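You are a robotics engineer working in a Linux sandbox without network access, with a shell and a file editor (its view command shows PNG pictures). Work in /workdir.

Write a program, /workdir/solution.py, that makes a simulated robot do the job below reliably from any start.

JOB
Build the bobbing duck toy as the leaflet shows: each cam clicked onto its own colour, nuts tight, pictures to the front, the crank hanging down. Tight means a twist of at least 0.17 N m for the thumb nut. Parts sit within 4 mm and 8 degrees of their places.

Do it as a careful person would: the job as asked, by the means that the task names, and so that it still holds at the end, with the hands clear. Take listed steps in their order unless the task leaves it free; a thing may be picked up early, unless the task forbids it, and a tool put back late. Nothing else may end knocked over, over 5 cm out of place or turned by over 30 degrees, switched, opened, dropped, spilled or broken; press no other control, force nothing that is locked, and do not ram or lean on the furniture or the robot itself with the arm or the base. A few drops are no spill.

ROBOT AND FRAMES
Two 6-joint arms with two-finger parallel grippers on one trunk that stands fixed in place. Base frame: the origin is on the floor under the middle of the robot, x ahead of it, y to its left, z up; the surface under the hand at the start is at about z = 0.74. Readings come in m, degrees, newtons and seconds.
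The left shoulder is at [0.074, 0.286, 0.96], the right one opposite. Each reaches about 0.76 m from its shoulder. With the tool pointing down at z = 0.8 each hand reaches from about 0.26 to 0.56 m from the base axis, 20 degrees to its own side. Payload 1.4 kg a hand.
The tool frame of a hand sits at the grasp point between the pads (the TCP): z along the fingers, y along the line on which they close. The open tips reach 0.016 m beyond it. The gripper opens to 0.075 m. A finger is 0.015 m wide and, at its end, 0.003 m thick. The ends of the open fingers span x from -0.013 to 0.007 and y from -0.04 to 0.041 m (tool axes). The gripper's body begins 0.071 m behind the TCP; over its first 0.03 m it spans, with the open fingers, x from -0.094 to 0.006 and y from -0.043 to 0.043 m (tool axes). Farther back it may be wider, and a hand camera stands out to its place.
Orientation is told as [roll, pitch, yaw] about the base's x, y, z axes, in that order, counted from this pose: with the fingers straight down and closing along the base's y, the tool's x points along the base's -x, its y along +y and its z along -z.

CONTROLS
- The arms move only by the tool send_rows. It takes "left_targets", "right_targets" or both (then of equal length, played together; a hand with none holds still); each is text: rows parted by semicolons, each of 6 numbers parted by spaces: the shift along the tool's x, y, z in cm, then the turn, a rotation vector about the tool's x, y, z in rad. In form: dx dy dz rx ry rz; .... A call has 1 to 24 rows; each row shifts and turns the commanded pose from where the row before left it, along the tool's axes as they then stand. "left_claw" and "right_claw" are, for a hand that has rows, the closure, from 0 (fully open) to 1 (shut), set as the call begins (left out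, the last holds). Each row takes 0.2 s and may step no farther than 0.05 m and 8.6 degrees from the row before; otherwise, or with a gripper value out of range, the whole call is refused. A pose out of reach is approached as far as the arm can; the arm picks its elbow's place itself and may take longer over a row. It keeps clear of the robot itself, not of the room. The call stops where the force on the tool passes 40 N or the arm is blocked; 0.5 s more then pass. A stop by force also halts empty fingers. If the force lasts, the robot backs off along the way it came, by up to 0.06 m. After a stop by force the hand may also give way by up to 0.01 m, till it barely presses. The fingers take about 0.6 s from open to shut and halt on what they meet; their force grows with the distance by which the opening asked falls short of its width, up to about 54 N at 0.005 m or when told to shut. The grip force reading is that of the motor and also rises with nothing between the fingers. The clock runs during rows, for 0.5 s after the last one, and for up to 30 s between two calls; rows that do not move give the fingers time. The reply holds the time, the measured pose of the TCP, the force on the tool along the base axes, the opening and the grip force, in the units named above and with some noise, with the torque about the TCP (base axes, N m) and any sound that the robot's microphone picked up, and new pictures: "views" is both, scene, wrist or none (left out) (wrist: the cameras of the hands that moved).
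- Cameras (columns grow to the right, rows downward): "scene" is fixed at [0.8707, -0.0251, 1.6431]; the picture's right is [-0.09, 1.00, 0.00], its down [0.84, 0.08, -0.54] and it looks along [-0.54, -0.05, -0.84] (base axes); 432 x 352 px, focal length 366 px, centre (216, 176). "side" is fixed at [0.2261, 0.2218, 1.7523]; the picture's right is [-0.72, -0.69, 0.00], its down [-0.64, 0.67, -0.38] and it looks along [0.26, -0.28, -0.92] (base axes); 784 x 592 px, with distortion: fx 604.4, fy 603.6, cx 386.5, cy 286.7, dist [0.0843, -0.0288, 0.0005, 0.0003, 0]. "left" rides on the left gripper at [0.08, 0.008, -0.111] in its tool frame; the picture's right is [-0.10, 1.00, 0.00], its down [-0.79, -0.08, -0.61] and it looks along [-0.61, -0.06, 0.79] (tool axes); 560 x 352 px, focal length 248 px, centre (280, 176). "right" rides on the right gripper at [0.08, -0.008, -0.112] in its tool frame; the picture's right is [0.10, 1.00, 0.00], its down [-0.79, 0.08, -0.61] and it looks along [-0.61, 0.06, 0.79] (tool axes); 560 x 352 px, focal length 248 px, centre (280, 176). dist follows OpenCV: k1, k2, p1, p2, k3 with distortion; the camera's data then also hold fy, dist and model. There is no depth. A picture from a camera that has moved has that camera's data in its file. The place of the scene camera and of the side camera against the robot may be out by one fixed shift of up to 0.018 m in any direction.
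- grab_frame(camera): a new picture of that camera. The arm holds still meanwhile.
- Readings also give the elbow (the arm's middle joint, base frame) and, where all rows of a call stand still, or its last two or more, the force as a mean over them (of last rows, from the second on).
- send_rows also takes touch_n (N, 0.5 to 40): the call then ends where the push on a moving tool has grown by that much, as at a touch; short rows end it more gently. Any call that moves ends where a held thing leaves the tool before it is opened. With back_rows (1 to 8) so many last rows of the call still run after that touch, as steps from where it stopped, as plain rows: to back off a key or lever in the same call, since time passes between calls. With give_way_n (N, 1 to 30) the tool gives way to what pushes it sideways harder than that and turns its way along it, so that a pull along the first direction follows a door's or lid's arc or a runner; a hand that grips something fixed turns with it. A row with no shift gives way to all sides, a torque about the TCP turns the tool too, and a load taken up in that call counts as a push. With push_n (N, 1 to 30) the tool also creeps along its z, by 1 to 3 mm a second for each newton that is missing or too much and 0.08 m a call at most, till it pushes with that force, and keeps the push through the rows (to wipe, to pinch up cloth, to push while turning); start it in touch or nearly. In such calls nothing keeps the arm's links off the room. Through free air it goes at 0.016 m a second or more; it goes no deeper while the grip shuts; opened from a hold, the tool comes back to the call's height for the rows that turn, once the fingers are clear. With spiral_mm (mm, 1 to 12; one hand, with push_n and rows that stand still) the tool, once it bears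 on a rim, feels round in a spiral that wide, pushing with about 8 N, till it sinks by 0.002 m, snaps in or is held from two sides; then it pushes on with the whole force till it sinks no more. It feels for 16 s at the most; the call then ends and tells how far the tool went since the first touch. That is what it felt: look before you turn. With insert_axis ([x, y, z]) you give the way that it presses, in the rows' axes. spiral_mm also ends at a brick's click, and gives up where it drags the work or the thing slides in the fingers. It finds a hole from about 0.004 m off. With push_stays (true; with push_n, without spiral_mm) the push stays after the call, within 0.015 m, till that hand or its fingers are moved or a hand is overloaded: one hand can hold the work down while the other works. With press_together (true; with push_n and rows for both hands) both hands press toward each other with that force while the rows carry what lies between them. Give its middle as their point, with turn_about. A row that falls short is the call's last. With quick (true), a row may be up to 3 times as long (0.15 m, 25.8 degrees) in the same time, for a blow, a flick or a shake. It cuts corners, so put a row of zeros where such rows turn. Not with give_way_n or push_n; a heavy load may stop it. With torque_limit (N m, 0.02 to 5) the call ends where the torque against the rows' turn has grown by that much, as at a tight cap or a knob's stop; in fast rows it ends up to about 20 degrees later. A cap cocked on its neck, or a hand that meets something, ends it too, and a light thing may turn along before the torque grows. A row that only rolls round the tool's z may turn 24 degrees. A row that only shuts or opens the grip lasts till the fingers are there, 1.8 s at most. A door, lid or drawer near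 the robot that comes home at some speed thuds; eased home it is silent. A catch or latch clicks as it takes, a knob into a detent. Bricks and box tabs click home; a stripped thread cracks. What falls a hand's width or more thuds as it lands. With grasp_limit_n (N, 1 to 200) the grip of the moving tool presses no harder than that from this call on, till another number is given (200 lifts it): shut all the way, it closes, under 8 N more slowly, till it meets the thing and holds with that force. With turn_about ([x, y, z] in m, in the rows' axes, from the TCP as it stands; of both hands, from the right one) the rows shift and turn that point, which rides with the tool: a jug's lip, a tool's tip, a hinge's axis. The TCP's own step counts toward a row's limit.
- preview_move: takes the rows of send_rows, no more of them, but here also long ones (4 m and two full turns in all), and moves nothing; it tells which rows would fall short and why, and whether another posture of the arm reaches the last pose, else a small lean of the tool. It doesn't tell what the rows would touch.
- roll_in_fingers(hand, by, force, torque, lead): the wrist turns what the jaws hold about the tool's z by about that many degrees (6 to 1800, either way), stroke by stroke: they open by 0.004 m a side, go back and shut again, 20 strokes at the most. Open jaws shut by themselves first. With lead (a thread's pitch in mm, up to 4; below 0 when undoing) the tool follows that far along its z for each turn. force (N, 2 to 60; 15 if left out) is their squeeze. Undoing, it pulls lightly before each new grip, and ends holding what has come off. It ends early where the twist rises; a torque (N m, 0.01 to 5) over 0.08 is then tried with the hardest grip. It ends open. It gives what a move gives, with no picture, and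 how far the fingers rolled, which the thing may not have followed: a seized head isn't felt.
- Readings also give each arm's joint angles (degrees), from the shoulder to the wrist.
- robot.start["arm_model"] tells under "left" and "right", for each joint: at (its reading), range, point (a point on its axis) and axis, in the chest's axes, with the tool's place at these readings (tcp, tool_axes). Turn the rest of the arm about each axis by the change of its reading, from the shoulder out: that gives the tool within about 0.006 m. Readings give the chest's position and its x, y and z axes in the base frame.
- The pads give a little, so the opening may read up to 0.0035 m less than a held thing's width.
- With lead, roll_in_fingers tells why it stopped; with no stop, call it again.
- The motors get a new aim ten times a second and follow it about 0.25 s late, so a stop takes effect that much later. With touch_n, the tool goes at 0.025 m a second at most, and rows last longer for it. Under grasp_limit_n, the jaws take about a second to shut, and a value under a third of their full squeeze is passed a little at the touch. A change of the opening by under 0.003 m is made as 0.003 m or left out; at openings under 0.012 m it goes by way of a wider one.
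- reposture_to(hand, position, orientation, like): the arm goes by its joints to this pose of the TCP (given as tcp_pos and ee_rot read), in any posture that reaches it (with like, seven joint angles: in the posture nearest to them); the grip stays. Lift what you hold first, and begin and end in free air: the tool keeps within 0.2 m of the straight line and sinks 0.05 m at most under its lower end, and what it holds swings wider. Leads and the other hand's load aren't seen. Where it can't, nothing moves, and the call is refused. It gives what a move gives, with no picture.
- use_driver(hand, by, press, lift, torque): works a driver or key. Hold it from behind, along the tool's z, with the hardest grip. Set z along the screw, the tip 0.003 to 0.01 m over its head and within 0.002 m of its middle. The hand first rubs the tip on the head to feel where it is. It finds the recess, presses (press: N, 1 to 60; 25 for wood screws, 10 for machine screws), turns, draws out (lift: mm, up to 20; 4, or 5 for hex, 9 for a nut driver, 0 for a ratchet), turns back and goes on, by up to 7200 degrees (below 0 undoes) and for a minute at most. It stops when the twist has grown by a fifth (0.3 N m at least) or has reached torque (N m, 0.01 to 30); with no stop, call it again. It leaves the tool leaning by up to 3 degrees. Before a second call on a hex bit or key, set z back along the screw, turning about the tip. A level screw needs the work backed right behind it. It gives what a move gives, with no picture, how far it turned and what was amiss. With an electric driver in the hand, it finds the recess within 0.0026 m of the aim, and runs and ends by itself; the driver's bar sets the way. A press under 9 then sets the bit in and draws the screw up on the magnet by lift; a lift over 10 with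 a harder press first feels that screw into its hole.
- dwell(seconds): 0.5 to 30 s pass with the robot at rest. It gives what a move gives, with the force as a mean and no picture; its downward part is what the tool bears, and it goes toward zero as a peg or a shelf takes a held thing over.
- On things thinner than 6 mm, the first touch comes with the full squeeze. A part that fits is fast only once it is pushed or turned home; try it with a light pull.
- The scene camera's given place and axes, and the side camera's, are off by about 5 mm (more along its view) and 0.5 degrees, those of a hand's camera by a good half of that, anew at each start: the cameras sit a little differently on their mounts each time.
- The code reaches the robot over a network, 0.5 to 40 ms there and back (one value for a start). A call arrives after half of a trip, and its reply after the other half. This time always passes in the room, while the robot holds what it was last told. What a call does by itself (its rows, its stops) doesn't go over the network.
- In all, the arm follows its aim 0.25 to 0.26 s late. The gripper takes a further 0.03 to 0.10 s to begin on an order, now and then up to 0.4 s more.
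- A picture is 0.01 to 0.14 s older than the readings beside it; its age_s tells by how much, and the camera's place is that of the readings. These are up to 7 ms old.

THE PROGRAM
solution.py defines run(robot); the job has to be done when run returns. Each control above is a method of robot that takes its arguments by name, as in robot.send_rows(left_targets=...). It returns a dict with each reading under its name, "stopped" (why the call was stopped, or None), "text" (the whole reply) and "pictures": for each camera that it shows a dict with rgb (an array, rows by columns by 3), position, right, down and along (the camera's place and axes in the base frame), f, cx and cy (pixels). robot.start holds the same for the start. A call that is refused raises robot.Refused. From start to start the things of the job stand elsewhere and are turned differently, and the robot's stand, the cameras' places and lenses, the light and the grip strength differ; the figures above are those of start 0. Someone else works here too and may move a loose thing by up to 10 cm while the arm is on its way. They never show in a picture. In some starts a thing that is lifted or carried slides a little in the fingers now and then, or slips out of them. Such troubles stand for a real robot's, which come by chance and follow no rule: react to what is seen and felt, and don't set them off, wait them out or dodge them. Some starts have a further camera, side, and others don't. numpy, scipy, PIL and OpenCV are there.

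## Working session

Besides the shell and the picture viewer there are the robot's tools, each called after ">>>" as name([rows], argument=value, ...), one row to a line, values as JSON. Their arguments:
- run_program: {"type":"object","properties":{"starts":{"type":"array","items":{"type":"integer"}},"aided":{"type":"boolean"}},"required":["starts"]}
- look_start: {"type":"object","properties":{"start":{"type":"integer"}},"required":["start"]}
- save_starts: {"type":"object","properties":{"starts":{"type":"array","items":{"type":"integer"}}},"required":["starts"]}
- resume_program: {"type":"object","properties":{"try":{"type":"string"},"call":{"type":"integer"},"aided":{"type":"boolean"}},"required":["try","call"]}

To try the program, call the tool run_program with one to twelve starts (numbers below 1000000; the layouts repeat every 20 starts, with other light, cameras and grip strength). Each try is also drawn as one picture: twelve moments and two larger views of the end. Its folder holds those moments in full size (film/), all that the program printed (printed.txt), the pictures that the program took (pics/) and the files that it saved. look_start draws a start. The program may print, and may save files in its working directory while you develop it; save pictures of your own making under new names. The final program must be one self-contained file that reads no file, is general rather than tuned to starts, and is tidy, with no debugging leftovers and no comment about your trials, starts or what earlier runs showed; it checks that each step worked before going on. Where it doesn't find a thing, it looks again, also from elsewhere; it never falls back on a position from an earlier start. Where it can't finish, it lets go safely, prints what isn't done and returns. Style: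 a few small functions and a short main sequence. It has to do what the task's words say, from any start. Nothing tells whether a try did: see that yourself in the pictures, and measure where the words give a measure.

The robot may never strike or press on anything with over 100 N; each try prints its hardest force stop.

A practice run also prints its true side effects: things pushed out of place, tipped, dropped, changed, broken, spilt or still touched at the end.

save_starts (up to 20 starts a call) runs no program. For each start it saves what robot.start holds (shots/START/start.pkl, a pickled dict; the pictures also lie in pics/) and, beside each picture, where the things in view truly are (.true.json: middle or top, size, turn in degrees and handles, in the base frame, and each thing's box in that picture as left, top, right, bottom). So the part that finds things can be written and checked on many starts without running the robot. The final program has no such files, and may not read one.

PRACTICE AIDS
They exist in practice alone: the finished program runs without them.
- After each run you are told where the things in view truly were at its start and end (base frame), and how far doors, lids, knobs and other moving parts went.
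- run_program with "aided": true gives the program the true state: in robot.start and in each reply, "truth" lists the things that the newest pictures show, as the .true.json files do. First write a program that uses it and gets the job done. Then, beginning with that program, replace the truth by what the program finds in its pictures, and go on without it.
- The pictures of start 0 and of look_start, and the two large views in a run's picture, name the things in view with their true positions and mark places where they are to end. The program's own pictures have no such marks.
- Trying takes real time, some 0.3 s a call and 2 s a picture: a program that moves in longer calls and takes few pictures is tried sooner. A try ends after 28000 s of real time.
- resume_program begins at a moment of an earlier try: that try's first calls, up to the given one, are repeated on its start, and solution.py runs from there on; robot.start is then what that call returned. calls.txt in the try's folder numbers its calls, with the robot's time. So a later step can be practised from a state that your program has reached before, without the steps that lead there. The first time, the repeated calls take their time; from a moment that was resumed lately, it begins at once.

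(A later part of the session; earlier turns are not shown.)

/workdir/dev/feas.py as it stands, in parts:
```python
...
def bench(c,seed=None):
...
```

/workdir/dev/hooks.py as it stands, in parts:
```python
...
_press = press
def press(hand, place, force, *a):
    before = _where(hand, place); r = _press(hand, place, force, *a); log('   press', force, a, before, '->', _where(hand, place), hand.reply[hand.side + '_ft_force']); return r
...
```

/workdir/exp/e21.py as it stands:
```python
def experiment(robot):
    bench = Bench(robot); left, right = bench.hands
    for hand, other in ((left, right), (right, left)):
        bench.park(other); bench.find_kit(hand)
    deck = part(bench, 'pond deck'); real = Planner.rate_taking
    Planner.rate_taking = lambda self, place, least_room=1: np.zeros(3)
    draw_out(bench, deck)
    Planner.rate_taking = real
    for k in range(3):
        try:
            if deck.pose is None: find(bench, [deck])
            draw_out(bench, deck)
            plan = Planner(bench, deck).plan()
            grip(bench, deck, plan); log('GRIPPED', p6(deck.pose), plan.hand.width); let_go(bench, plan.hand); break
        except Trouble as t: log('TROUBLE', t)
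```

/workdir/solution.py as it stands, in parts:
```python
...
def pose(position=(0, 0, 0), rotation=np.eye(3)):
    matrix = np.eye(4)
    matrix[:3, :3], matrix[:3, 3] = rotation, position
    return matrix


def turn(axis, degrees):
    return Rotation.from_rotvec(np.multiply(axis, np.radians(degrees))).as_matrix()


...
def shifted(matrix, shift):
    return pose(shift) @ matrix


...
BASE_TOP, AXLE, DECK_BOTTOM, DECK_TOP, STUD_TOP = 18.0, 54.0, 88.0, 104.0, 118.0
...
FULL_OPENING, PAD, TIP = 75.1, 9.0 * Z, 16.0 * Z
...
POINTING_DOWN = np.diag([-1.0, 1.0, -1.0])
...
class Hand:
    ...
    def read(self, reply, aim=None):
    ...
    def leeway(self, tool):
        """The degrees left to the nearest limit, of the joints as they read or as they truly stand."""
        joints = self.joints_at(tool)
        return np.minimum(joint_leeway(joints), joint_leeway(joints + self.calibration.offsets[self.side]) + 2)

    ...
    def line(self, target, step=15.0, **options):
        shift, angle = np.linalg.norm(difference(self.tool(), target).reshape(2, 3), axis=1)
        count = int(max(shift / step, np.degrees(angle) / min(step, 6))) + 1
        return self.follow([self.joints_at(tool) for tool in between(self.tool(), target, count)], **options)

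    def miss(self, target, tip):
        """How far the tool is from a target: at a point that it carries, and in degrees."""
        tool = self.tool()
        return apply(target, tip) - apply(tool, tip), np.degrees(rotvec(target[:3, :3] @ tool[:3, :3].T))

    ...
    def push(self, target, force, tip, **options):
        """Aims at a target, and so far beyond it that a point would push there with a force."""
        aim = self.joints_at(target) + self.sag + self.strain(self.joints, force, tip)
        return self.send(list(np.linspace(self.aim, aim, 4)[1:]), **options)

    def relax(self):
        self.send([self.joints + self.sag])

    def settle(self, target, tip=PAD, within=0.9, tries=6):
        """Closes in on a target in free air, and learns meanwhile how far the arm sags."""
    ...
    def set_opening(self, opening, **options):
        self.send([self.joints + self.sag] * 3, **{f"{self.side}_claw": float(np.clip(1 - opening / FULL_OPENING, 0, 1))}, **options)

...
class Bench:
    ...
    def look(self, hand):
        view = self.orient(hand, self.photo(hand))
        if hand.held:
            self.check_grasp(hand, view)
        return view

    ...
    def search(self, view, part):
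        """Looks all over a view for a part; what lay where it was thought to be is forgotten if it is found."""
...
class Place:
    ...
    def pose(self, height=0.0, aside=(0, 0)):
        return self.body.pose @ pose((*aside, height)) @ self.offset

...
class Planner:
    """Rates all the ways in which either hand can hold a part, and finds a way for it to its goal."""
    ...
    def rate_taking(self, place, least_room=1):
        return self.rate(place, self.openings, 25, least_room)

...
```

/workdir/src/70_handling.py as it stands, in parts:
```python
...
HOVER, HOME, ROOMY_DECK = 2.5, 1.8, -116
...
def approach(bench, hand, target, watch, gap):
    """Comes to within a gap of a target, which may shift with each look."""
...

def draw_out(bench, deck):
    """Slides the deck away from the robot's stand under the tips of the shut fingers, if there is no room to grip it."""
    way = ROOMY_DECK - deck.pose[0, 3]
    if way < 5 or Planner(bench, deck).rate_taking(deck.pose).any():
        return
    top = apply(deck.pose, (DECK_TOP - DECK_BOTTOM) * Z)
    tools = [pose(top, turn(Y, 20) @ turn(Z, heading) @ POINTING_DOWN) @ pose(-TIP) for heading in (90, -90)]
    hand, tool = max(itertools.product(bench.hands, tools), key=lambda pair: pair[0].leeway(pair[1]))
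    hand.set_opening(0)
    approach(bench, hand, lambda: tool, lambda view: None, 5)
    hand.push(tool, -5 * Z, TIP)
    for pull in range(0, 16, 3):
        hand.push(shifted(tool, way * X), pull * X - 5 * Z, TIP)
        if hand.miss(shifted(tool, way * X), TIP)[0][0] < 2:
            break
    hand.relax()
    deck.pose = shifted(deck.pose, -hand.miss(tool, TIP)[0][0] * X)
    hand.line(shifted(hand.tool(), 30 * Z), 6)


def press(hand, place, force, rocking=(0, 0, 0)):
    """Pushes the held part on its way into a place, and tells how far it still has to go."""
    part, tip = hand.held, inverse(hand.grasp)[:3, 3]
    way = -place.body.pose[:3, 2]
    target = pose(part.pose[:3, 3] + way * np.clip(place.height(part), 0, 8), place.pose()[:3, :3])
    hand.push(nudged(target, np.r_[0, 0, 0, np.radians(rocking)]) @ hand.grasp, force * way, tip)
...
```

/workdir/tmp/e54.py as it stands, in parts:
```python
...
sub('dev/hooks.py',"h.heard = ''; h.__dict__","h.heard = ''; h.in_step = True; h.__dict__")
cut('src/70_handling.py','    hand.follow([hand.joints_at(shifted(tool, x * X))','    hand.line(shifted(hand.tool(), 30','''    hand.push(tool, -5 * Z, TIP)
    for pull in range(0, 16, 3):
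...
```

```bash
cd /workdir && cat src/60_bench.py
```

```text
# --------------------------------------------------------------------- bench

ON_THE_MAT = covariance((1.5, 1.5, 0.1), (0.05, 0.05, 0.6))
RESTING = covariance((1.5, 1.5, 0.1), (0.25, 0.25, 3))
DISTURBED = covariance((5, 5, 1.5), (4, 4, 10))
SHOVED = covariance((12, 12, 0.1), (0.25, 0.25, 8))
HELD = covariance((0.5, 0.25, 0.5), (0.4, 0.8, 0.4))
ROLLED = covariance(0, (0, 1.5, 0))
SLIPPED = covariance((3, 0.3, 3), (0.7, 8, 0.7))
SETTLED = covariance(0.6, (1.5, 2, 1))
SLACK = {"deck": covariance((0.6, 0.6, 0.1), (0.05, 0.2, 0.3)), "nut": covariance((0.5, 0.5, 1.5), (1, 1, 5)),
         "rod": about(pose(28 * Z), covariance(0.3, 2)), "duck": about(pose(-38 * Z), covariance(0.4, 2))}
LEANING = about(pose(7 * Z), covariance((0.3, 0.3, 0.1), 1.5))
LOST = covariance(8, (3.5, 3.5, 2))


def greenness(rgb):
    rgb = np.asarray(rgb, np.float32)
    return np.clip(np.log((rgb[..., 1] + 10) / (rgb[..., 0] + 10)) / 0.2, -1, 1)


def upper_hull(heights):
    """The lowest curve that bends only downwards and lies over all the heights."""
    index = np.arange(len(heights))
    hull = np.array(heights, float)
    for i, j in itertools.combinations(index, 2):
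        hull[i:j + 1] = np.maximum(hull[i:j + 1], np.interp(index[i:j + 1], (i, j), (heights[i], heights[j])))
    return hull


class Bench:
    """The two hands and what is known of the things before them."""

    def __init__(self, robot):
        self.calibration = Calibration()
        self.hands = left, right = [Hand(robot, side, self.calibration) for side in SIDE]
        left.partner, right.partner = right, left
        self.mat = Body("mat", Shape().box(np.mean(MAT_X), 0, np.ptp(MAT_X), np.ptp(MAT_Y), TABLE_TOP, 0, "mat"), np.eye(4))
        self.racks = Body("racks", racks_shape(), np.eye(4))
        self.leaflet = Body("leaflet", Shape().box(300, 0, 180, 500, 0, 80, "card").box(315, 0, 150, 500, 80, 320, "card"), np.eye(4))
        self.base = Body("base", base_shape(), np.eye(4))
        self.parts = kit_parts(self.base)

    def bodies(self):
        return [self.mat, self.racks, self.base] + [part for part in self.parts if part.pose is not None]

    def relief(self, *without):
        shelf = Body("shelf", shelf_shape(), inverse(self.calibration.kit))
        return Relief([body for body in self.bodies() + [self.leaflet, shelf] if body not in without])

    def mounted(self):
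        return [part for part in self.parts if part.mounted]

    def holder(self, part):
        return next((hand for hand in self.hands if hand.held is part), None)

    def riders(self, body):
        return [rider for part in self.mounted() if part.parent is body for rider in (part, *self.riders(part))]

    def move(self, body, place):
        change = place @ inverse(body.pose)
        for mover in (body, *self.riders(body)):
            mover.pose = change @ mover.pose

    def shaft_angle(self, shaft):
        return np.degrees(rotvec(inverse(self.base.pose) @ shaft.pose)[1])

    def turn_shaft(self, shaft, degrees):
        self.move(shaft, pose(shaft.pose[:3, 3], self.base.pose[:3, :3] @ turn(Y, degrees)))

    # Looking

    def photo(self, hand):
        hand.send([hand.aim], views="wrist")
        return Photo(hand.reply["pictures"][hand.side], hand.tool() @ hand.mount)

    def fit_mount(self, hand, photo):
        """Finds from the fingers in a photo how the camera sits on the hand."""
        gripper = hand.bodies()
        before, guess = photo.pose, Guess(photo, hand.mount_spread)
        if View(photo, self.bodies() + gripper).fit([guess], gripper[1:], 0.6, 3):
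            hand.mount, hand.mount_spread = hand.mount @ inverse(before) @ photo.pose, guess.doubt * 4
        photo.pose = hand.tool() @ hand.mount

    def landmarks(self, view):
        """What tells where the toy stands: its base, with the deck where little of the base shows."""
        for bodies in ([self.base], [self.base] + [part for part in self.mounted() if part.kind == "deck"]):
            if view.shows(bodies, 45):
                return bodies
        return []

    def orient(self, hand, photo, lost=False):
        """Finds from a photo where the hand and the toy are, searching ever more widely."""
        gripper = hand.bodies()
        view = View(photo, self.bodies() + gripper)
        riders, toy = [photo, *gripper[1:]] + ([hand.held] if hand.held else []), self.landmarks(view)
        near = self.calibration.tool_spread(hand.side, hand.joints)
        far = about(pose(hand.tool()[2, 3] * Z), LOST)
        for tool_spread, base_spread, tries in ((near, ON_THE_MAT, 2), (near, 100 * ON_THE_MAT, 4), (far, ON_THE_MAT, 12))[2 * lost:]:
            guesses = [Guess(gripper[0], tool_spread, riders), Guess(self.base, base_spread, self.mounted())]
            if view.fit(guesses if toy else guesses[:1], [self.mat, self.racks, *toy], 0.72, tries):
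                self.calibration.update(hand.side, hand.joints, gripper[0].pose, guesses[0].doubt)
                return view
        raise Trouble(f"the {hand.side} camera does not make out the kit")

    def look(self, hand):
        view = self.orient(hand, self.photo(hand))
        if hand.held:
            self.check_grasp(hand, view)
        return view

    def check_grasp(self, hand, view):
        """Finds the held part between the fingers, where it may have slid."""
        part, pads = hand.held, hand.first_grasp @ pose(PAD)
        part.pose = kept = hand.tool() @ inverse(hand.first_grasp)
        guess = Guess(part, about(pads, HELD) + ROLLED * (part.kind in ("cam", "shaft", "deck")))
        if view.shows([part], 15) and not (view.fit([guess], [part], 0.6) and guess.surprise() < 6):
            part.pose, least = kept, np.clip(view.share(part) + 0.1, 0.6, 0.7)
            if not view.fit([Guess(part, about(pads, SLIPPED))], [part], least, 8) and likeness(view.drawing, part) < 0.7:
                self.find_grasp(hand, view)
            if view.apart(part, kept) > 2.5:
                hand.grasp = hand.first_grasp = inverse(part.pose) @ hand.tool()
                raise Trouble(f"the {part.name} has slid in the fingers")
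            part.pose = kept
        hand.grasp = inverse(part.pose) @ hand.tool()

    def find_grasp(self, hand, view):
        """Finds a part that has swung round between the pads."""
        part, best = hand.held, (0, None)
        for angle in range(0, 360, 15):
            grasp = hand.first_grasp @ tilted(PAD, angle)
            part.pose = hand.tool() @ inverse(grasp)
            if view.fit([Guess(part, about(grasp @ pose(PAD), 2 * SLIPPED))], [part], 0.55, 2):
                best = max(best, (view.share(part) + 0.3 * likeness(view.drawing, part), part.pose), key=lambda pair: pair[0])
        if best[0] < 0.75:
            raise Trouble(f"the {part.name} is not seen between the fingers")
        part.pose = best[1]

    def confirm(self, view, part, *spreads):
        """Fits a part to a view, over a wider spread if that does clearly better; false if it is not about there."""
        least = 0.6
        for spread in spreads or (LEANING if part.kind == "rod" and not part.is_loose() else level(part, RESTING), level(part, DISTURBED)):
            guess = Guess(part, spread, self.riders(part))
            before = guess.state()
            if least < 0.9 and view.fit([guess], [part], least, 3) and likeness(view.drawing, part) > 0.4:
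                least = view.share(part) + 0.12
            else:
                guess.restore(before)
        return least > 0.6

    def centre(self, part):
        self.move(part, part.parent.pose @ part.homes()[0])

    def find_in_play(self, view, part):
        """Finds a mounted part within its play about where it belongs."""
        before = part.pose
        self.centre(part)
        found = view.fit([Guess(part, SLACK[part.kind], self.riders(part))], [part], 0.55, 3)
        if not found:
            self.move(part, before)
        return found

    def find_turn(self, view, shaft):
        """Finds how far the shaft has turned in its bearings, by the edges that turn with it."""
        angles, scores = np.arange(-42, 43, 3), []
        for angle in angles:
            self.turn_shaft(shaft, angle)
            view.redraw()
            sets = [Edges(view.drawing, body, 1, 1.5) for body in (shaft, *self.riders(shaft))]
            response = np.concatenate([edges.response[np.abs(edges.slopes(shaft.pose)[:, 4]) > 3, 2] for edges in sets])
            scores.append((response / (response + 15) - 0.3).sum() - abs(angle) / 20)
        weights = np.exp((scores - np.max(scores)) / 1.5) * (np.abs(angles - angles[np.argmax(scores)]) < 7)
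        angle = np.average(angles, weights=weights)
        self.turn_shaft(shaft, angle)
        return angle

    def find_shaft(self, view, shaft):
        self.confirm(view, shaft, covariance((0.4, 0.8, 0.1), (0.05, 5, 0.2)))
        self.find_turn(view, shaft)
        self.confirm(view, shaft, covariance((0.3, 0.6, 0.1), (0.05, 2, 0.2)))

    def candidates(self, view, part):
        """Poses from which a part may be found in a view, each with its spread and the least that must show of it.

        The deck is too large and too pale to be sighted by its colours, so it is tried all round where it was.
        """
        places = [place for matches in sightings(view.drawing, part) for _, place in matches] + [part.pose, part.rack]
        places += [part.home()] if part.parent in (self.base, *self.mounted()) else []
        last = part.last_seen if part.pose is None else part.pose
        shifts = itertools.product(range(-90, 91, 30), range(-90, 91, 30), [0]) if part.kind == "deck" else []
        return ([(place, 4 * RESTING, 10) for place in places if place is not None]
                + [(shifted(settled(part, last), shift), SHOVED, 150) for shift in shifts])

    def search(self, view, part):
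        """Looks all over a view for a part; what lay where it was thought to be is forgotten if it is found."""
        before, others = part.pose, [body for body in view.bodies if body is not part]
        view.redraw(others)
        found = []
        for part.pose, spread, least in self.candidates(view, part):
            view.redraw(others + [part])
            if view.shows([part], least) and view.fit([Guess(part, level(part, spread))], [part], 0.65) and likeness(view.drawing, part) > 0.5:
                found.append((view.share(part) + 0.3 * face_likeness(view.drawing, part) + 0.05 * (part.pose[2, 2] > 0.9), part.pose))
        part.pose = max(found, key=lambda pair: pair[0])[1] if found else before
        view.redraw(others + [part] * (part.pose is not None))
        return bool(found)

    def match_mat(self, hand, photo):
        """Moves a photo's pose over the table to where the green of the mat matches best."""
        cell = 4
        spots = np.moveaxis(np.mgrid[-400:400:cell, -600:600:cell, 0:1], 0, -1)[:, :, 0]
        pixels = photo.project(spots)
        seen = (apply(inverse(photo.pose), spots)[..., 2] > NEAR) & (np.abs(pixels - photo.centre) < photo.centre).all(-1)
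        ground = greenness(photo.colours(pixels)) * seen * (Drawing(photo, hand.bodies()).face_at(pixels) == 0)
        plan = np.full(MAP_SIZE, -1, np.float32)
        for _, outline, paint in upward_faces(self.bodies()):
            cv2.fillPoly(plan, [outline], float(greenness(PAINTS[paint])), shift=4)
        plan = plan[::cell, ::cell]
        plan[np.abs(spots[..., 0] + 10) > 200] = plan[np.abs(spots[..., 1]) > 430] = 0
        padded = np.pad(ground.astype(np.float32), 60)
        matches = []
        for yaw in range(-30, 31, 2):
            turned = cv2.warpAffine(plan, cv2.getRotationMatrix2D((150, 100), yaw, 1), plan.shape[::-1])
            _, score, _, (j, i) = cv2.minMaxLoc(cv2.matchTemplate(padded, turned, cv2.TM_CCORR))
            matches.append((score, (i - 60) * cell, (j - 60) * cell, yaw))
        _, x, y, yaw = max(matches)
        return pose((x, y, 0), turn(Z, yaw))

    def find_kit(self, hand):
        """Finds the kit in this hand's camera, from one place after another."""
        for x, y in ((320, 150), (300, 60), (340, 250), (280, 200)):
            place = pose((x, y * SIDE[hand.side], 950), turn(Y, -8) @ POINTING_DOWN)
            hand.follow(joint_steps(hand.joints, joints_for(hand.side, place)))
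            photo = self.photo(hand)
            self.fit_mount(hand, photo)
            tool = inverse(self.match_mat(hand, photo)) @ hand.tool()
            self.calibration.update(hand.side, hand.joints, tool, self.calibration.tool_spread(hand.side, hand.joints) * 0.9)
            photo.pose = hand.tool() @ hand.mount
            with contextlib.suppress(Trouble):
                return self.orient(hand, photo, lost=True)
        raise Trouble("the kit was not found")

    # Moving

    def way_out(self, hand, tool, relief):
        """The nearest pose with room all round, along a straight way that never gets tighter."""
        points = apply(tool, hand.cloud())
        first = relief.clearance(points)
        best, shift = (first, 0), np.zeros(3)
        for direction in WAYS_OUT:
            room = first
            for distance in range(5, 200, 5):
                cost = distance * (1 if direction is Z else 1.6)
                before, room = room, relief.clearance(points + distance * direction)
                if (ROOMY, -cost) <= best or room < before or hand.leeway(shifted(tool, distance * direction)) < -1:
                    break
                if (room, -cost) > best:
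                    best, shift = (room, -cost), distance * direction
        return shifted(tool, shift)

    def way_over(self, hand, start, end, relief):
        """Joint angles that lead up from the start, over everything in between, and down to the end."""
        route = [start] + joint_steps(start, end, 1.5)
        lifts = np.zeros(len(route))
        for _ in range(6):
            path = [raised(hand.side, joints, lift) for joints, lift in zip(route, lifts)]
            short = [relief.shortfall(apply(self.calibration.tool(hand.side, joints), hand.cloud()), ROOMY) for joints in path]
            if max(short) < 1:
                break
            lifts = upper_hull(lifts + np.maximum(short, 0))
        rise, sink = ([raised(hand.side, route[k], lift) for lift in np.arange(0, lifts[k], 15)] for k in (0, -1))
        return rise + path + sink[::-1], (len(rise), len(rise) + len(path) - 1)

    def travel(self, hand, joints, relief):
        """Moves out of where the hand is, and over everything to the joint angles."""
        out = self.way_out(hand, hand.tool(), relief)
        leaving = [hand.joints] + [hand.joints_at(tool) for tool in between(hand.tool(), out, 8)]
        path, corners = self.way_over(hand, leaving[-1], joints, relief)
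        corners = [len(leaving) + i for i in (0, *corners)]
        hand.sag = hand.sag / 2
        if not hand.follow(thinned(hand.side, leaving + path, corners)):
            raise Trouble(f"the {hand.side} arm was stopped: {hand.reply['stopped'] or 'out of reach'}")
        if not hand.in_step:
            hand.take_up_command()

    def come_near(self, hand, target):
        """Brings a hand to the nearest roomy place by a target, and tells where that lies from the target."""
        for other in self.hands:
            if other is not hand:
                self.park(other)
        relief = self.relief(hand.held)
        roomy = self.way_out(hand, target, relief)
        self.travel(hand, hand.joints_at(roomy), relief)
        return (roomy - target)[:3, 3]

    def park(self, hand):
        rest = joints_for(hand.side, pose((300, 420 * SIDE[hand.side], 990), turn(Y, -10) @ POINTING_DOWN))
        if np.abs(hand.joints - rest).max() > 0.1:
            self.travel(hand, rest, self.relief(hand.held))
```

```bash
cd /workdir && cat src/45_hand.py && cat src/20_model.py
```

```text
# --------------------------------------------------------------------- hands

FRICTION_BAND = np.radians([0.3, 0.62, 0.36, 0.24, 0.26, 0.24])
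BACKLASH = np.radians([0.1, 0, 0, 0, 0.03, 0])
FLEX = np.array([0.05, 0.05, 0.05, 0.09, 0.09, 0.09])
STIFFNESS = 1000 * np.array([80, 80, 80, 10, 10, 10])
MOST_SAG = np.radians([0.15, 0.4, 0.35, 0.3, 0.25, 0.6])
STILL = np.radians(0.02)
JOINT_ERRORS = np.radians([0.4, 0.4, 0.5, 2.5, 1.5, 2.5])
SHOULDER_PLAY = np.radians([0, 1.2, 0, 0, 0, 0])


class Trouble(Exception):
    """A step did not work out."""


class Calibration:
    """A Kalman filter for the errors of both arms' joint readings, for how each arm stands, and for where the kit lies.

    An arm stands so that its errors cancel where the tool is held straight ahead of the shoulder.
    """

    def __init__(self):
        self.kit = pose((400, 0, MAT_HEIGHT))
        self.spots = {side: pose((430, 300 * SIDE[side], 1000)) for side in SIDE}
        self.columns = {"left": np.arange(12), "right": np.arange(12, 24)}
        self.offsets, self.footings, spreads = {}, {}, []
        for side, spot in self.spots.items():
            jacobian = forward(side, joints_for(side, spot @ pose(rotation=POINTING_DOWN)))[1]
            tie = -np.r_[jacobian[:3], np.outer(Y, SHOULDER_PLAY > 0)]
            self.offsets[side], self.footings[side] = SHOULDER_PLAY, nudged(spot, tie @ SHOULDER_PLAY)
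            root = np.r_[np.eye(6), tie] * JOINT_ERRORS
            spreads.append(root @ root.T + block_diag(np.zeros((6, 6)), covariance(1, 0.2)))
        self.spread = block_diag(*spreads, np.diag(np.square([40, 40, 2, np.radians(3)])))

    def frame(self, side):
        """The base frame as an arm has it, in the kit frame."""
        return inverse(self.kit) @ self.footings[side] @ inverse(self.spots[side])

    def tool(self, side, joints):
        return self.frame(side) @ forward(side, joints + self.offsets[side])[0]

    def joints(self, side, tool):
        return joints_for(side, inverse(self.frame(side)) @ tool) - self.offsets[side]

    def slopes(self, side, joints):
        """How the tool's pose, in its own axes, changes with each of the unknowns."""
        place, jacobian = forward(side, joints + self.offsets[side])
        slopes = np.zeros((6, len(self.spread)))
        slopes[:, self.columns[side]] = np.c_[np.kron(np.eye(2), place[:3, :3].T) @ jacobian, lever(inverse(place) @ self.spots[side])]
        slopes[:, -4:] = -lever(inverse(self.frame(side) @ place))[:, [0, 1, 2, 5]]
        return slopes

    def tool_spread(self, side, joints):
        slopes = self.slopes(side, joints)
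        return slopes @ self.spread @ slopes.T

    def moved(self, side, change):
        columns = self.columns[side][:6]
        self.spread[columns, columns] += np.radians(0.13) ** 2 * min(np.linalg.norm(change), 1) + np.radians(0.015) ** 2

    def update(self, side, joints, tool, doubt):
        spread = self.tool_spread(side, joints)
        gain = self.spread @ self.slopes(side, joints).T @ inverse(spread)
        step = gain @ difference(self.tool(side, joints), tool)
        self.spread = self.spread - gain @ (spread - doubt) @ gain.T
        self.kit = nudged(self.kit, np.r_[step[-4:-1], 0, 0, step[-1]])
        for name, columns in self.columns.items():
            self.offsets[name] = self.offsets[name] + step[columns[:6]]
            self.footings[name] = nudged(self.footings[name], step[columns[6:]])
        self.offsets[side] = self.offsets[side] + self.joints(side, tool) - joints


def between(start, end, count):
    """Poses at even steps along the straight way from one pose to another."""
    step = difference(start, end)
    return [nudged(start, step * part) for part in np.arange(1, count + 1) / count]


class Hand:
    """One arm: it moves its tool through the kit frame, allowing for the friction of its joints."""

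    def __init__(self, robot, side, calibration):
        self.robot, self.side, self.calibration, self.partner = robot, side, calibration, None
        self.sag = np.zeros(6)
        self.held, self.grasp, self.first_grasp, self.held_width = None, None, None, 0.0
        self.heard, self.twist = "", 0.0
        self.joints = read_joints(side, robot.start)
        self.read(robot.start)
        picture = robot.start["pictures"][side]
        axes = Rotation.from_matrix(np.c_[picture["right"], picture["down"], picture["along"]]).as_matrix()
        self.mount = inverse(forward(side, self.joints)[0]) @ pose(np.multiply(picture["position"], 1000), axes)
        self.mount_spread = covariance(2.5, 0.2)
        self.take_up_command()

    def read(self, reply, aim=None):
        motors = read_joints(self.side, reply)
        if aim is not None:
            strain = aim - self.sag - motors
            motors = motors - FLEX * (strain - strain.clip(-FRICTION_BAND, FRICTION_BAND))
        joints = np.clip(self.joints, motors - BACKLASH, motors + BACKLASH)
        self.calibration.moved(self.side, joints - self.joints)
        self.joints, self.width = joints, 1000 * reply[f"{self.side}_gripper_width"]
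        self.reply = reply
        self.heard += "".join(line for line in reply["text"].splitlines() if line.startswith("heard"))
        if self.held:
            self.held.pose = self.tool() @ inverse(self.grasp)

    def tool(self):
        return self.calibration.tool(self.side, self.joints)

    def joints_at(self, tool):
        return self.calibration.joints(self.side, tool)

    def leeway(self, tool):
        """The degrees left to the nearest limit, of the joints as they read or as they truly stand."""
        joints = self.joints_at(tool)
        return np.minimum(joint_leeway(joints), joint_leeway(joints + self.calibration.offsets[self.side]) + 2)

    def allowed(self, tool, points, slack=0):
        """Whether the robot, going by its own readings, sees points of the hand clear of its stand."""
        x, _, z = apply(forward(self.side, self.joints_at(tool) + self.sag)[0], points).T
        return not ((x < SHELF_FRONT + 11 - 3 * slack) & (z < SHELF_TOP + 3)).any()

    def take_up_command(self):
        """Sets the commanded pose to the one that holds the arm where it is; the robot may refuse that near its own body."""
        self.aim = self.joints + self.sag
        self.command = forward(self.side, self.aim)[0]
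        angles = Rotation.from_matrix(self.command[:3, :3] @ POINTING_DOWN).as_euler("xyz", degrees=True)
        try:
            self.read(self.robot.reposture_to(hand=self.side, position=list(self.command[:3, 3] / 1000), orientation=list(angles)))
            self.in_step = True
        except self.robot.Refused:
            self.in_step = False

    def send(self, aims, **options):
        """Plays joint aims as rows; false if the robot stopped on the way, which resets the commands of both arms."""
        length = 3 if options.get("quick") else 1
        aims = [part for a, b in zip([self.aim, *aims], aims)
                for part in np.linspace(a, b, int(row_share(self.side, a, b) / length) + 2)[1:]]
        for first in range(0, len(aims), 24):
            rows, command = rows_text(self.command, [forward(self.side, aim)[0] for aim in aims[first:first + 24]])
            reply = self.robot.send_rows(**{f"{self.side}_targets": rows}, **options)
            self.twist = reply[f"{self.side}_wrist_torque"][2]
            if reply["stopped"] or "out of reach" in reply["text"]:
                for hand in (self, self.partner):
                    hand.read(reply)
                    hand.take_up_command()
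                self.check_hold()
                return False
            self.aim, self.command = aims[:first + 24][-1], command
            self.read(reply, self.aim)
            self.check_hold()
        return True

    def check_hold(self):
        if self.held and self.width < 0.25 * self.held_width:
            part, self.held = self.held, None
            part.lose()
            raise Trouble(f"the {part.name} slipped out of the fingers")

    def lead(self, change, share=1.0):
        """How far ahead of the joints the aim has to be to keep them moving that way."""
        return self.sag + share * FRICTION_BAND * np.sign(change) * (np.abs(change) > STILL)

    def follow(self, path, weight=0.0, **options):
        """Moves through joint angles, bearing down with some newtons."""
        changes = np.diff([self.joints, *path], axis=0)
        aims = [(self.joints, self.lead(changes[0], 0.6))] if len(path) > 1 else []
        aims += [(joints, self.lead(change)) for joints, change in zip(path, changes)]
        return self.send([joints + lead + self.strain(joints, -weight * Z, PAD) for joints, lead in aims], **options)

    def line(self, target, step=15.0, **options):
        shift, angle = np.linalg.norm(difference(self.tool(), target).reshape(2, 3), axis=1)
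        count = int(max(shift / step, np.degrees(angle) / min(step, 6))) + 1
        return self.follow([self.joints_at(tool) for tool in between(self.tool(), target, count)], **options)

    def miss(self, target, tip):
        """How far the tool is from a target: at a point that it carries, and in degrees."""
        tool = self.tool()
        return apply(target, tip) - apply(tool, tip), np.degrees(rotvec(target[:3, :3] @ tool[:3, :3].T))

    def strain(self, joints, force, tip):
        """How far the aim has to lie beyond the joints for a point to push with a force."""
        place, jacobian = forward(self.side, joints + self.calibration.offsets[self.side])
        slopes = jacobian[:3] + np.cross(jacobian[3:].T, place[:3, :3] @ tip).T
        return slopes.T @ self.calibration.kit[:3, :3] @ force * (1 + FLEX) / STIFFNESS

    def push(self, target, force, tip, **options):
        """Aims at a target, and so far beyond it that a point would push there with a force."""
        aim = self.joints_at(target) + self.sag + self.strain(self.joints, force, tip)
        return self.send(list(np.linspace(self.aim, aim, 4)[1:]), **options)

    def relax(self):
        self.send([self.joints + self.sag])

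    def settle(self, target, tip=PAD, within=0.9, tries=6):
        """Closes in on a target in free air, and learns meanwhile how far the arm sags."""
        for _ in range(tries):
            shift, angles = self.miss(target, tip)
            if np.linalg.norm(shift * (1, 1, 0.5)) < within and np.linalg.norm(angles) < 0.6 * within:
                return True
            before, wanted = self.joints, self.joints_at(target)
            change = (wanted - before) * (np.abs(wanted - before) > 0.3 * FRICTION_BAND)
            self.follow([before + change])
            short = (before + change - self.joints).clip(-FRICTION_BAND, FRICTION_BAND) * (change != 0)
            self.sag = (self.sag + 0.35 * short).clip(-MOST_SAG, MOST_SAG)
        return False

    def cloud(self):
        """Points all over the gripper and what it holds."""
        points = gripper_cloud(round(self.width))
        return np.r_[points, apply(inverse(self.grasp), cloud_of(self.held.shape))] if self.held else points

    def set_opening(self, opening, **options):
        self.send([self.joints + self.sag] * 3, **{f"{self.side}_claw": float(np.clip(1 - opening / FULL_OPENING, 0, 1))}, **options)

    def hold(self, part, planned):
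        """Notes how a part sits between the shut fingers: as it was seen, but squared up and centred by the pads."""
        step = difference(planned @ pose(PAD), inverse(part.pose) @ self.tool() @ pose(PAD)) * (1, 0, 1, 0, 1, 0)
        self.held, self.grasp = part, nudged(planned @ pose(PAD), step) @ pose(-PAD)
        self.first_grasp, self.held_width, self.heard = self.grasp, self.width, ""
        part.vain_tries = []

    def bodies(self):
        tool = self.tool()
        fingers = [Body(f"finger {self.side} {sign}", shape, tool @ pose(sign * self.width / 2 * Y)) for sign, shape in FINGERS.items()]
        return [Body(f"palm {self.side}", PALM, tool), *fingers]
# ----------------------------------------------------------------- the things

MAT_HEIGHT, TABLE_TOP = 749.0, -3
MAT_X, MAT_Y = (-180, 160), (-380, 380)
GRID_LINES = np.array([((x, MAT_Y[0], 0), (x, MAT_Y[1], 0)) for x in range(-170, 160, 20)]
                      + [((MAT_X[0], y, 0), (MAT_X[1], y, 0)) for y in range(-370, 380, 20)], float).swapaxes(0, 1)
STUDS = ((16, 80), (16, -80))
SEATS = {"red": 45, "green": 0, "blue": -45}
CAMS = {"red": ((17.9, 17.9), 6.0, 14.4), "green": ((22.0, 15.9), 0.0, 12.3), "blue": ((18.9, 18.9), -5.0, 15.5)}
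BASE_TOP, AXLE, DECK_BOTTOM, DECK_TOP, STUD_TOP = 18.0, 54.0, 88.0, 104.0, 118.0
RACK_TOP, TAB, ROD_LENGTH, SOCKET, THREAD, NUT_WIDTH = 15.0, 13.0, 78.0, 12.5, 6.0, 25.0
CARDS = ("wave", "bulrush", "frog")
QUARTER = pose(rotation=turn(Z, 90))
FINGER_SECTIONS = ((-71, -90, 3, 24.5), (-60, -89, 3, 24.5), (-49.8, -65.2, 2, 23.8), (-40, -48, 1.5, 20),
                   (-26, -42.5, 1.9, 14.05), (-10.4, -28.3, 0.9, 7.45), (3, -16.5, 0.1, 5.05), (16, -4.4, 0.1, 2.65))
FULL_OPENING, PAD, TIP = 75.1, 9.0 * Z, 16.0 * Z


def finger_shape(side):
    return Shape().loft("xyz", [(z, [(x, side * y) for x, y in ((heel, inner), (6.1, inner), (6.1, outer), (heel, outer))])
                                for z, heel, inner, outer in FINGER_SECTIONS], "finger")


FINGERS = {side: finger_shape(side) for side in (1, -1)}
PALM = Shape().box(-44, 0, 100, 86, -101, -71, "finger").box(-44, 0, 60, 60, -150, -101, "finger")
WRIST = Shape().box(-44, 0, 90, 90, -260, -150, "finger").box(28, 0, 84, 24, -130, -118, "finger")
WRIST.box(89, 0, 38, 48, -140, -101, "finger")


SHELF_FRONT, SHELF_TOP = 160.0, 895.0


def shelf_shape():
    """The robot's own stand, in the base frame."""
    shape = Shape().box(0, 0, 2 * SHELF_FRONT, 1100, 0, SHELF_TOP, "finger")
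    for y in (300, -300):
        shape.prism("xyz", circle(60, y, 65), 895, 1030, "finger")
    return shape


def racks_shape():
    shape = Shape().box(125, 270, 26, 190, 0, RACK_TOP, "wood").box(125, -270, 26, 170, 0, RACK_TOP, "wood")
    for x in (-80, -10, 55):
        shape.box(x, 270, 22, 190, 0, RACK_TOP, "wood")
    fork = np.add(mirrored([(16, 0), (16, 46), (5.4, 46), (5.4, 35)]), (120, 0))
    for y in (115, -85):
        shape.prism("xzy", fork, y - 4.5, y + 4.5, "wood")
    return shape


def base_shape():
    shape = Shape().box(5, 0, 80, 250, 0, BASE_TOP, "wood", [rectangle(0, y, 41, 9.3) for y in (100, -100)])
    slots = [rectangle(-48, y, 4.5, length) for y, length in ((0, 23), (72, 14), (-72, 14))]
    shape.box(-48.5, 0, 27, 250, 0, BASE_TOP, "wood", slots, ("wood", "grass"))
    for stud in STUDS:
        shape.prism("xyz", circle(*stud, 2.9, 12), BASE_TOP, STUD_TOP, "steel")
    return shape


def cheek_shape():
    half = [(20, -TAB), (20, 0), (29, 0), (29, 70), (8.3, 70), (5.35, 66), (5.35, 31)]
    return Shape().prism("xzy", mirrored(half), -4.5, 4.5, "wood")


def shaft_shape():
    shape = Shape()
    for low, high in ((-94.7, -50.6), (-39.4, -5.6), (5.6, 39.4), (50.6, 94.7)):
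        shape.prism("xzy", circle(0, 0, 6.9), low, high, "wood")
    for colour, y in SEATS.items():
        shape.prism("xzy", rectangle(0, 0, 10, 10), y - 5.6, y + 5.6, colour)
    shape.prism("xzy", circle(0, 0, 5), 94.7, 110, "wood").prism("xzy", circle(0, 0, 5), -110, -94.7, "wood")
    shape.prism("xzy", arc(0, 0, 7.9, 0, 180, 9) + arc(0, -22, 7.9, 180, 360, 9), -117, -110, "wood")
    return shape.prism("xzy", circle(0, -22, 6.7), -141, -117, "red")


def cam_shape(colour):
    radii, middle, foot = CAMS[colour]
    rim = arc(0, middle, radii, -np.degrees(np.arcsin(foot / radii[1])), 90, 12)
    slot = [(5.25, 5.1), (5.25, middle - foot + 2), (6.5, middle - foot)]
    return Shape().prism("xzy", mirrored(slot + rim), -5, 5, colour)


def deck_shape():
    holes = [circle(*stud, 3.65, 12) for stud in STUDS] + [rectangle(0, y, 11, 11) for y in SEATS.values()]
    holes += [rectangle(19, 0, 4.6, 51.2), rectangle(-19, 0, 4.6, 37.3)]
    return Shape().box(0, 0, 58, 224, 0, DECK_TOP - DECK_BOTTOM, "wood", holes, ("wood", "pond"))


def nut_shape():
    shape = Shape().prism("xyz", circle(0, 0, 6.5, 12), 0, 4, "olive", [circle(0, 0, 3.1, 12)], ("brass", "brass"))
    return shape.prism("xyz", circle(0, 0, 12.85, 12), 4, 14, "olive", [circle(0, 0, 3.1, 12)], ("brass", "brass"))


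def card_shape(half, tab, paint):
    outline = mirrored([(tab / 2, -TAB), (tab / 2, 0)] + half)
    return Shape().prism("yzx", outline, -2, 2, "card", ends=(paint, "card"))


def wave_shape(length, height, teeth, tab, paint):
    crest = [(length / 2 * (1 - i / teeth), height - 5 * (i % 2)) for i in range(teeth + 1)]
    return card_shape([(length / 2, 0)] + crest, tab, paint)


def frog_shape():
    half = [(20, 0), (22.8, 3.5), (20.5, 6.5), (15.5, 7.8), (16.6, 13), (15.8, 19), (13, 24)]
    return card_shape(half + arc(8, 27.3, 5.3, -10, 160, 6) + [(0, 28.3)], 22, "leaf")


def bulrush_shape():
    side = [(13, 0), (15, 32), (11.3, 32), (12.6, 41)] + arc(10, 48.5, (3.9, 9), -30, 210, 7) + [(7, 41), (5.7, 32)]
    return card_shape(side + [(2.9, 32), (2.9, 55)] + arc(0, 62.5, (3.9, 9), -20, 90, 4), 13, "reed")


def rod_shape():
    return Shape().box(0, 0, 10, 10, 0, ROD_LENGTH, "oak")


def duck_shape():
    breast = [(11, 0), (14.5, 3.5), (15.8, 8.5), (14.7, 13), (11.5, 16.5), (14.3, 18.8), (16, 21.4)]
    head = [(20.5, 22), (22.5, 23.6), (20.5, 25.2)] + arc(8.3, 24.4, 8.2, 10, 215, 10)
    back = [(-4, 18.8), (-11, 16.3), (-18.6, 21.7), (-15.3, 6.5), (-13.8, 3), (-11, 0)]
    return Shape().prism("yzx", breast + head + back, -8.5, 8.5, "yellow")


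class Body:
    """A thing in the room; its pose is None as long as it has not been found."""

    def __init__(self, name, shape, place=None):
        self.name, self.shape, self.pose, self.goal = name, shape, place, np.eye(4)


class Part(Body):
    """A part of the toy: what it sits on, its place on the base, how far it slides in, and where it can be held.

    A grip is a point, a closing direction and a width. A makeshift grip only serves to stand the part up.
    """

    def __init__(self, name, shape, parent, goal, depth, grips, turns=1, rack=None, makeshift=()):
        super().__init__(name, shape, rack)
        self.kind, self.middle = name.split()[-1], cloud_of(shape).mean(0)
        self.broad_side = np.eye(3)[np.ptp(shape.corners, axis=0).argmin()]
        self.parent, self.goal, self.depth, self.rack = parent, pose(goal), depth, rack
        self.grips, self.makeshift = grips, list(makeshift)
        self.symmetries = [pose(rotation=turn(Z, 360 * i / turns)) for i in range(turns)]
        self.mounted, self.last_seen, self.losses, self.vain_tries = False, None, 0, []
        self.turned, self.tight = 0.0, False

    def lose(self, grasp=None):
        """Forgets where the part is, and notes the way in which a hand has come at it in vain."""
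        self.vain_tries += [] if grasp is None else [self.pose @ grasp]
        self.last_seen, self.pose, self.mounted, self.losses = self.pose, None, False, self.losses + 1

    def is_loose(self):
        return self.rack is None or self.pose[2, 2] < 0.9

    def home(self):
        """Where the part rests once it is put in its place: a nut at the start of its thread."""
        return self.parent.pose @ self.homes()[0] @ pose(THREAD * Z * (self.kind == "nut"))

    def is_home(self):
        """Whether the part sits in its place, where the shaft and the nuts may turn."""
        misses = np.array([difference(self.home(), self.pose @ symmetry) for symmetry in self.symmetries])
        misses[:, 4:] *= (self.kind != "shaft", self.kind != "nut")
        return ((np.linalg.norm(misses[:, :3], axis=1) < 3.8) & (np.degrees(np.linalg.norm(misses[:, 3:], axis=1)) < 7)).any()

    def homes(self):
        """The poses that are right for the part, on what it sits on."""
        return [inverse(self.parent.goal) @ self.goal @ symmetry for symmetry in self.symmetries]


def frame_parts(base):
    cheek_grips = [((0, 0, z), X, 58) for z in (58, 45)] + [((x, 0, 58), Y, 9) for x in (17, -17)] + [((0, 3, 58), X, 58)]
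    cheeks = [Part(f"{side} cheek", cheek_shape(), base, (0, 100 * sign, BASE_TOP), TAB, cheek_grips, 2,
                   pose((125, 270 + 50 * sign, RACK_TOP)) @ QUARTER, [((0, 3, z), X, 58) for z in (32, 8)])
              for side, sign in (("right", -1), ("left", 1))]
    shaft_grips = [((0, y, 0), turn(Y, lean) @ X, 13.8) for lean in (0, -15, 15, -30, -45) for y in (-22, 22)]
    shaft = Part("crank shaft", shaft_shape(), base, (0, 0, AXLE), 39, shaft_grips, 1, pose((120, 15, 40)))
    cams = []
    for colour, y in reversed(SEATS.items()):
        radii, middle, foot = CAMS[colour]
        grips = [((0, side, middle), X, 2 * radii[0]) for side in (0, 3, -3)]
        askew = [((0, 3 * side, middle), way, 2 * np.hypot(*(radii * way[::2])))
                 for side in (1, -1) for way in (turn(Y, 35) @ X, turn(Y, -35) @ X)]
        cams.append(Part(f"{colour} cam", cam_shape(colour), shaft, (0, y, AXLE), 5 + foot - middle, grips, 2, makeshift=askew))
    deck_grips = [((lean / 20, 0, 10 + lean / 2), turn(Y, lean) @ X, 58 + lean / 9) for lean in (0, 3, 6)]
    deck = Part("pond deck", deck_shape(), base, (0, 0, DECK_BOTTOM), STUD_TOP - DECK_BOTTOM, deck_grips, 1, pose((-135, 0, 0)))
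    nut_grips = [((0, 0, 10), turn(Z, 15 + 30 * i) @ X, NUT_WIDTH) for i in range(6)]
    nuts = [Part(f"{side} nut", nut_shape(), base, (*stud, DECK_TOP), STUD_TOP - DECK_TOP, nut_grips, 12,
                 makeshift=[((0, 0, 6), way, width) for _, way, width in nut_grips])
            for side, stud in zip(("left", "right"), STUDS)]
    return [*cheeks, shaft, *cams, deck, *nuts], deck


def scenery_parts(base, deck):
    waves = [Part(f"{paint} wave", wave_shape(length, height, teeth, tab, paint), deck, (x, 0, DECK_TOP), TAB,
                  [((0, 0, height - 7), X, 4)], 1, pose((rack, 290, RACK_TOP)))
             for paint, x, rack, length, height, teeth, tab in (("teal", -19, -10, 150, 19, 7, 36), ("navy", 19, 55, 112, 30, 5, 50))]
    rods, ducks = [], []
    for (colour, y), rack in zip(SEATS.items(), (-210, -270, -330)):
        foot = AXLE + CAMS[colour][1] + CAMS[colour][0][1]
        grips = [((0, y, ROD_LENGTH - 12), axis, 10) for y, axis in ((0, X), (0, Y), (3, X))]
        rods.append(Part(f"{colour} cam's rod", rod_shape(), deck, (0, y, foot), DECK_TOP - foot, grips, 4, pose((125, rack, 1)),
                         [((0, 3, ROD_LENGTH / 2), X, 10)]))
        rods[-1].symmetries += [pose(ROD_LENGTH * Z, turn(X, 180)) @ symmetry for symmetry in rods[-1].symmetries]
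        ducks.append(Part(f"{colour} cam's duck", duck_shape(), rods[-1], (0, y, foot + ROD_LENGTH - SOCKET), SOCKET,
                          [((0, 0, 12), X, 17)], makeshift=[((x, 2, 22.6), turn(X, 2.6) @ Y, 41) for x in (2, -2)]))
    rushes = [Part(f"{side} bulrush", bulrush_shape(), base, (-48, 72 * sign, BASE_TOP), TAB, [((0, 0, 63), X, 4)], 1,
                   pose((-80, 270 + 65 * sign, RACK_TOP))) for side, sign in (("right", -1), ("left", 1))]
    grips = [((0, y, z), X, 4) for y, z in ((0, 24), (8, 28), (-8, 28))]
    frog = Part("card frog", frog_shape(), base, (-48, 0, BASE_TOP), TAB, grips, 1, pose((-80, 270, RACK_TOP)))
    return [*waves, *rods, *ducks, *rushes, frog]


def kit_parts(base):
    """The parts in the order of the leaflet."""
    frame, deck = frame_parts(base)
    return frame + scenery_parts(base, deck)
```

```bash
cd /workdir && cat > tmp/e55.py <<'EOF'
import sys; sys.path.insert(0,'dev')
from ed import *
s=open('src/70_handling.py').read()
a=s.index('def draw_out'); b=s.index('def press(')
s=s[:a]+'''def draw_out(bench, deck):
    """Drags the deck away from the robot's stand by a fingertip in its far slot, if there is no room to grip it."""
    way = (ROOMY_DECK - deck.pose[0, 3]) * X
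    if way[0] < 5 or Planner(bench, deck).rate_taking(deck.pose).any():
        return
    touches = [deck.pose @ pose((16, 0, DECK_TOP - DECK_BOTTOM), turn(Y, 20) @ turn(Z, heading) @ POINTING_DOWN) for heading in (90, -90)]
    tips = [TIP + 8.5 * np.sign(touch[0, 1]) * Y for touch in touches]
    choices = [(hand, touch @ pose(-tip), tip) for hand in bench.hands for touch, tip in zip(touches, tips)]
    hand, tool, tip = max(choices, key=lambda choice: choice[0].leeway(choice[1]))
    hand.set_opening(14)
    approach(bench, hand, lambda: tool, lambda view: None, 5)
    hand.settle(shifted(tool, 3 * Z), tip)
    hand.push(tool, -4 * Z, tip)
    end = shifted(tool, way + 3 * X - 4 * Z)
    for pull in range(0, 16, 3):
        hand.push(end, pull * X - 4 * Z, tip)
        if hand.miss(end, tip)[0][0] < 2:
            break
    hand.relax()
    deck.pose = shifted(deck.pose, way - hand.miss(end, tip)[0][0] * X)
    hand.line(shifted(hand.tool(), -40 * hand.tool()[:3, 2]), 6)
    bench.search(bench.look(hand), deck)


'''+s[b:]
open('src/70_handling.py','w').write(s)
EOF
python3 tmp/e55.py && cat dev/ed.py && python3 build.py dev exp/e21.py && python3 -c "import runpy; runpy.run_path('solution.py')" && cat dev/hooks.py | head -80
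```

```text
def sub(p,a,b,n=1):
    p='/workdir/'+p; s=open(p).read(); assert s.count(a)>=1,(p,a); assert n!=1 or s.count(a)==1,(p,a,s.count(a)); open(p,'w').write(s.replace(a,b))
def cut(p,a,b,new):
    p='/workdir/'+p; s=open(p).read(); i=s.index(a); j=s.index(b,i) if b else len(s); open(p,'w').write(s[:i]+new+s[j:])
2393 lines
# ---- development harness (not part of the final program)
import sys, os, time, pickle, traceback
np.set_printoptions(precision=2, suppress=True, linewidth=200)
_LOG = None; _N = [0]; _T0 = time.time(); _BENCH = [None]; _CALLS = [0]; _NOW = [0.0]
def log(*a):
    print('[%d %.0f]' % (_CALLS[0], _NOW[0]), *a, file=_LOG, flush=True)
def p6(m): return '(%.1f %.1f %.1f | %.1f %.1f %.1f)' % (*m[:3, 3], *np.degrees(rotvec(m)))
def d6(a, b):
    r = b[:3, :3] @ a[:3, :3].T
    return '(%.1f %.1f %.1f | %.1f %.1f %.1f)' % (*(b[:3, 3] - a[:3, 3]), *np.degrees(rotvec(r)))
def _save(view):
    d = view.record; d.update(after={b.name: b.pose for b in view.bodies if b.pose is not None and not b.name.startswith(('finger', 'palm'))}, camera_after=view.photo.pose)
    os.makedirs('look', exist_ok=True); pickle.dump(d, open('look/%03d.pkl' % d['n'], 'wb'))
_orient = Bench.orient
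def _logged_orient(self, hand, photo, lost=False):
    before = hand.tool(); base = self.base.pose; t = time.process_time(); _N[0] += 1; n = _N[0]
    record = dict(n=n, f=photo.focal, call=_CALLS[0], kit=self.calibration.kit, rgb=photo.rgb.astype(np.uint8), camera=photo.pose, side=hand.side, width=hand.width, mount=hand.mount, joints=hand.joints,
                  poses={b.name: b.pose for b in self.bodies()}, held=hand.held and hand.held.name, grasp=hand.first_grasp, spread=self.calibration.tool_spread(hand.side, hand.joints), mounted=[p.name for p in self.mounted()], subjects=[])
    try: view = _orient(self, hand, photo, lost)
    except Trouble:
        os.makedirs('look', exist_ok=True); pickle.dump(dict(record, after=record['poses'], camera_after=photo.pose), open('look/%03d.pkl' % n, 'wb')); log('LOOK', n, 'BAD'); raise
    view.record = record; _save(view); moved = np.abs(difference(base, self.base.pose) * (1, 1, 1, 57, 57, 57)).max() > 0.5
    log('LOOK', n, hand.side[0], d6(before, hand.tool()), ' '.join('%.2f/%d' % (view.found[b].sum() / max(1, len(view.found[b])), len(view.found[b])) for b in (self.mat, self.racks, self.base) if b in view.found), 'base' + d6(base, self.base.pose) if moved else '', '%.1fs' % (time.process_time() - t) if time.process_time() - t > 1 else '')
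    return view
Bench.orient = _logged_orient
_vfit = View.fit
def _logged_vfit(self, guesses, watched, least, tries=1):
    b = watched[0]; before = b.pose; ok = _vfit(self, guesses, watched, least, tries)
    if hasattr(self, 'record'):
        if not _QUIET[0]: log('   fit', b.name, 'ok' if ok else 'NO', '%.2f/%d' % (self.share(b), len(self.found[b])), d6(before, b.pose), 's%.0f' % guesses[0].surprise())
        self.record['subjects'].append((b.name,)); _save(self)
    return ok
View.fit = _logged_vfit
_QUIET = [False]; _search = Bench.search
def _logged_search(self, view, part):
    _QUIET[0] = True; t = time.process_time(); ok = _search(self, view, part); _QUIET[0] = False; _save(view)
    log('   search', part.name, p6(part.pose) if ok else 'none', '%.1fs' % (time.process_time() - t)); return ok
Bench.search = _logged_search
_REC = []
_send = Hand.send
def _logged_send(self, aims, **options):
    before = self.joints; ok = _send(self, aims, **options); r = self.reply; s = self.side
    _REC.append(dict(call=_CALLS[0], side=s, aims=np.array(aims), before=before, joints=self.joints, force=r[s + '_ft_force'], mean=r.get(s + '_mean force'), torque=r[s + '_wrist_torque'], width=self.width, grip=r[s + '_finger_force'], ok=ok, held=self.held and self.held.name, tool=self.tool(), options=options))
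    return ok
Hand.send = _logged_send
def snap(name, hand, bench=None):
    hand.send([hand.aim], views='wrist'); p = hand.reply['pictures'][hand.side]
    pickle.dump(dict(picture=p, camera=hand.tool() @ hand.mount, tool=hand.tool(), width=hand.width, grasp=hand.grasp), open(name + '.pkl', 'wb')); cv2.imwrite(name + '.png', p['rgb'][..., ::-1])
class _Robot:
    def __init__(self, robot): self._r = robot; self.start = robot.start
    def __getattr__(self, name):
        f = getattr(self._r, name)
        if not callable(f) or isinstance(f, type): return f
        def call(*a, **k):
            r = f(*a, **k); _CALLS[0] += 1; _NOW[0] = r.get('time', _NOW[0])
            if 'out of reach' in r.get('text', ''): log('SHORT', [l for l in r['text'].split('\n') if 'out of reach' in l])
            if r.get('stopped'): log('STOPPED', name, r['stopped'])
            extra = [l for l in r.get('text', '').split('\n') if any(w in l.lower() for w in ('sound', 'heard', 'click', 'thud', 'crack'))]
            if extra: log('SOUND', extra)
            return r
        return call
def checkpoint(bench, tag):
    robots = [h.robot for h in bench.hands]; replies = [h.reply for h in bench.hands]
    for h in bench.hands: h.robot = None; h.reply = {k: v for k, v in h.reply.items() if k != 'pictures'}
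    state = dict(cal=bench.calibration.__dict__, hands=[{k: (v.name if isinstance(v, Body) else v) for k, v in h.__dict__.items() if k not in ('calibration', 'partner')} for h in bench.hands],
                 bodies={b.name: {k: v for k, v in b.__dict__.items() if k not in ('shape', 'parent', 'goal', 'grips', 'depth', 'symmetries', 'rack', 'makeshift')} for b in [bench.base] + bench.parts}, calls=_CALLS[0], n=_N[0])
    os.makedirs('ck', exist_ok=True); pickle.dump(state, open('ck/%d.pkl' % _CALLS[0], 'wb'))
    for h, r, y in zip(bench.hands, robots, replies): h.robot = r; h.reply = y
    log('CHECKPOINT', tag, 'call', _CALLS[0])
def restore(robot, path):
    state = pickle.load(open(path, 'rb')); init = Hand.__init__
    Hand.__init__ = lambda self, robot, side, calibration: setattr(self, 'calibration', calibration)
    bench = Bench(robot); Hand.__init__ = init
    bench.calibration.__dict__.update(state['cal']); named = {b.name: b for b in [bench.base] + bench.parts}
    for name, d in state['bodies'].items():
        d = dict(d); d.pop('goal', None); named[name].__dict__.update(d)
    for h, d in zip(bench.hands, state['hands']):
        h.heard = ''; h.in_step = True; h.__dict__.update(d); h.robot = robot; h.held = named.get(h.held)
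    _CALLS[0] = state['calls']; _N[0] = state['n']
    return bench
```

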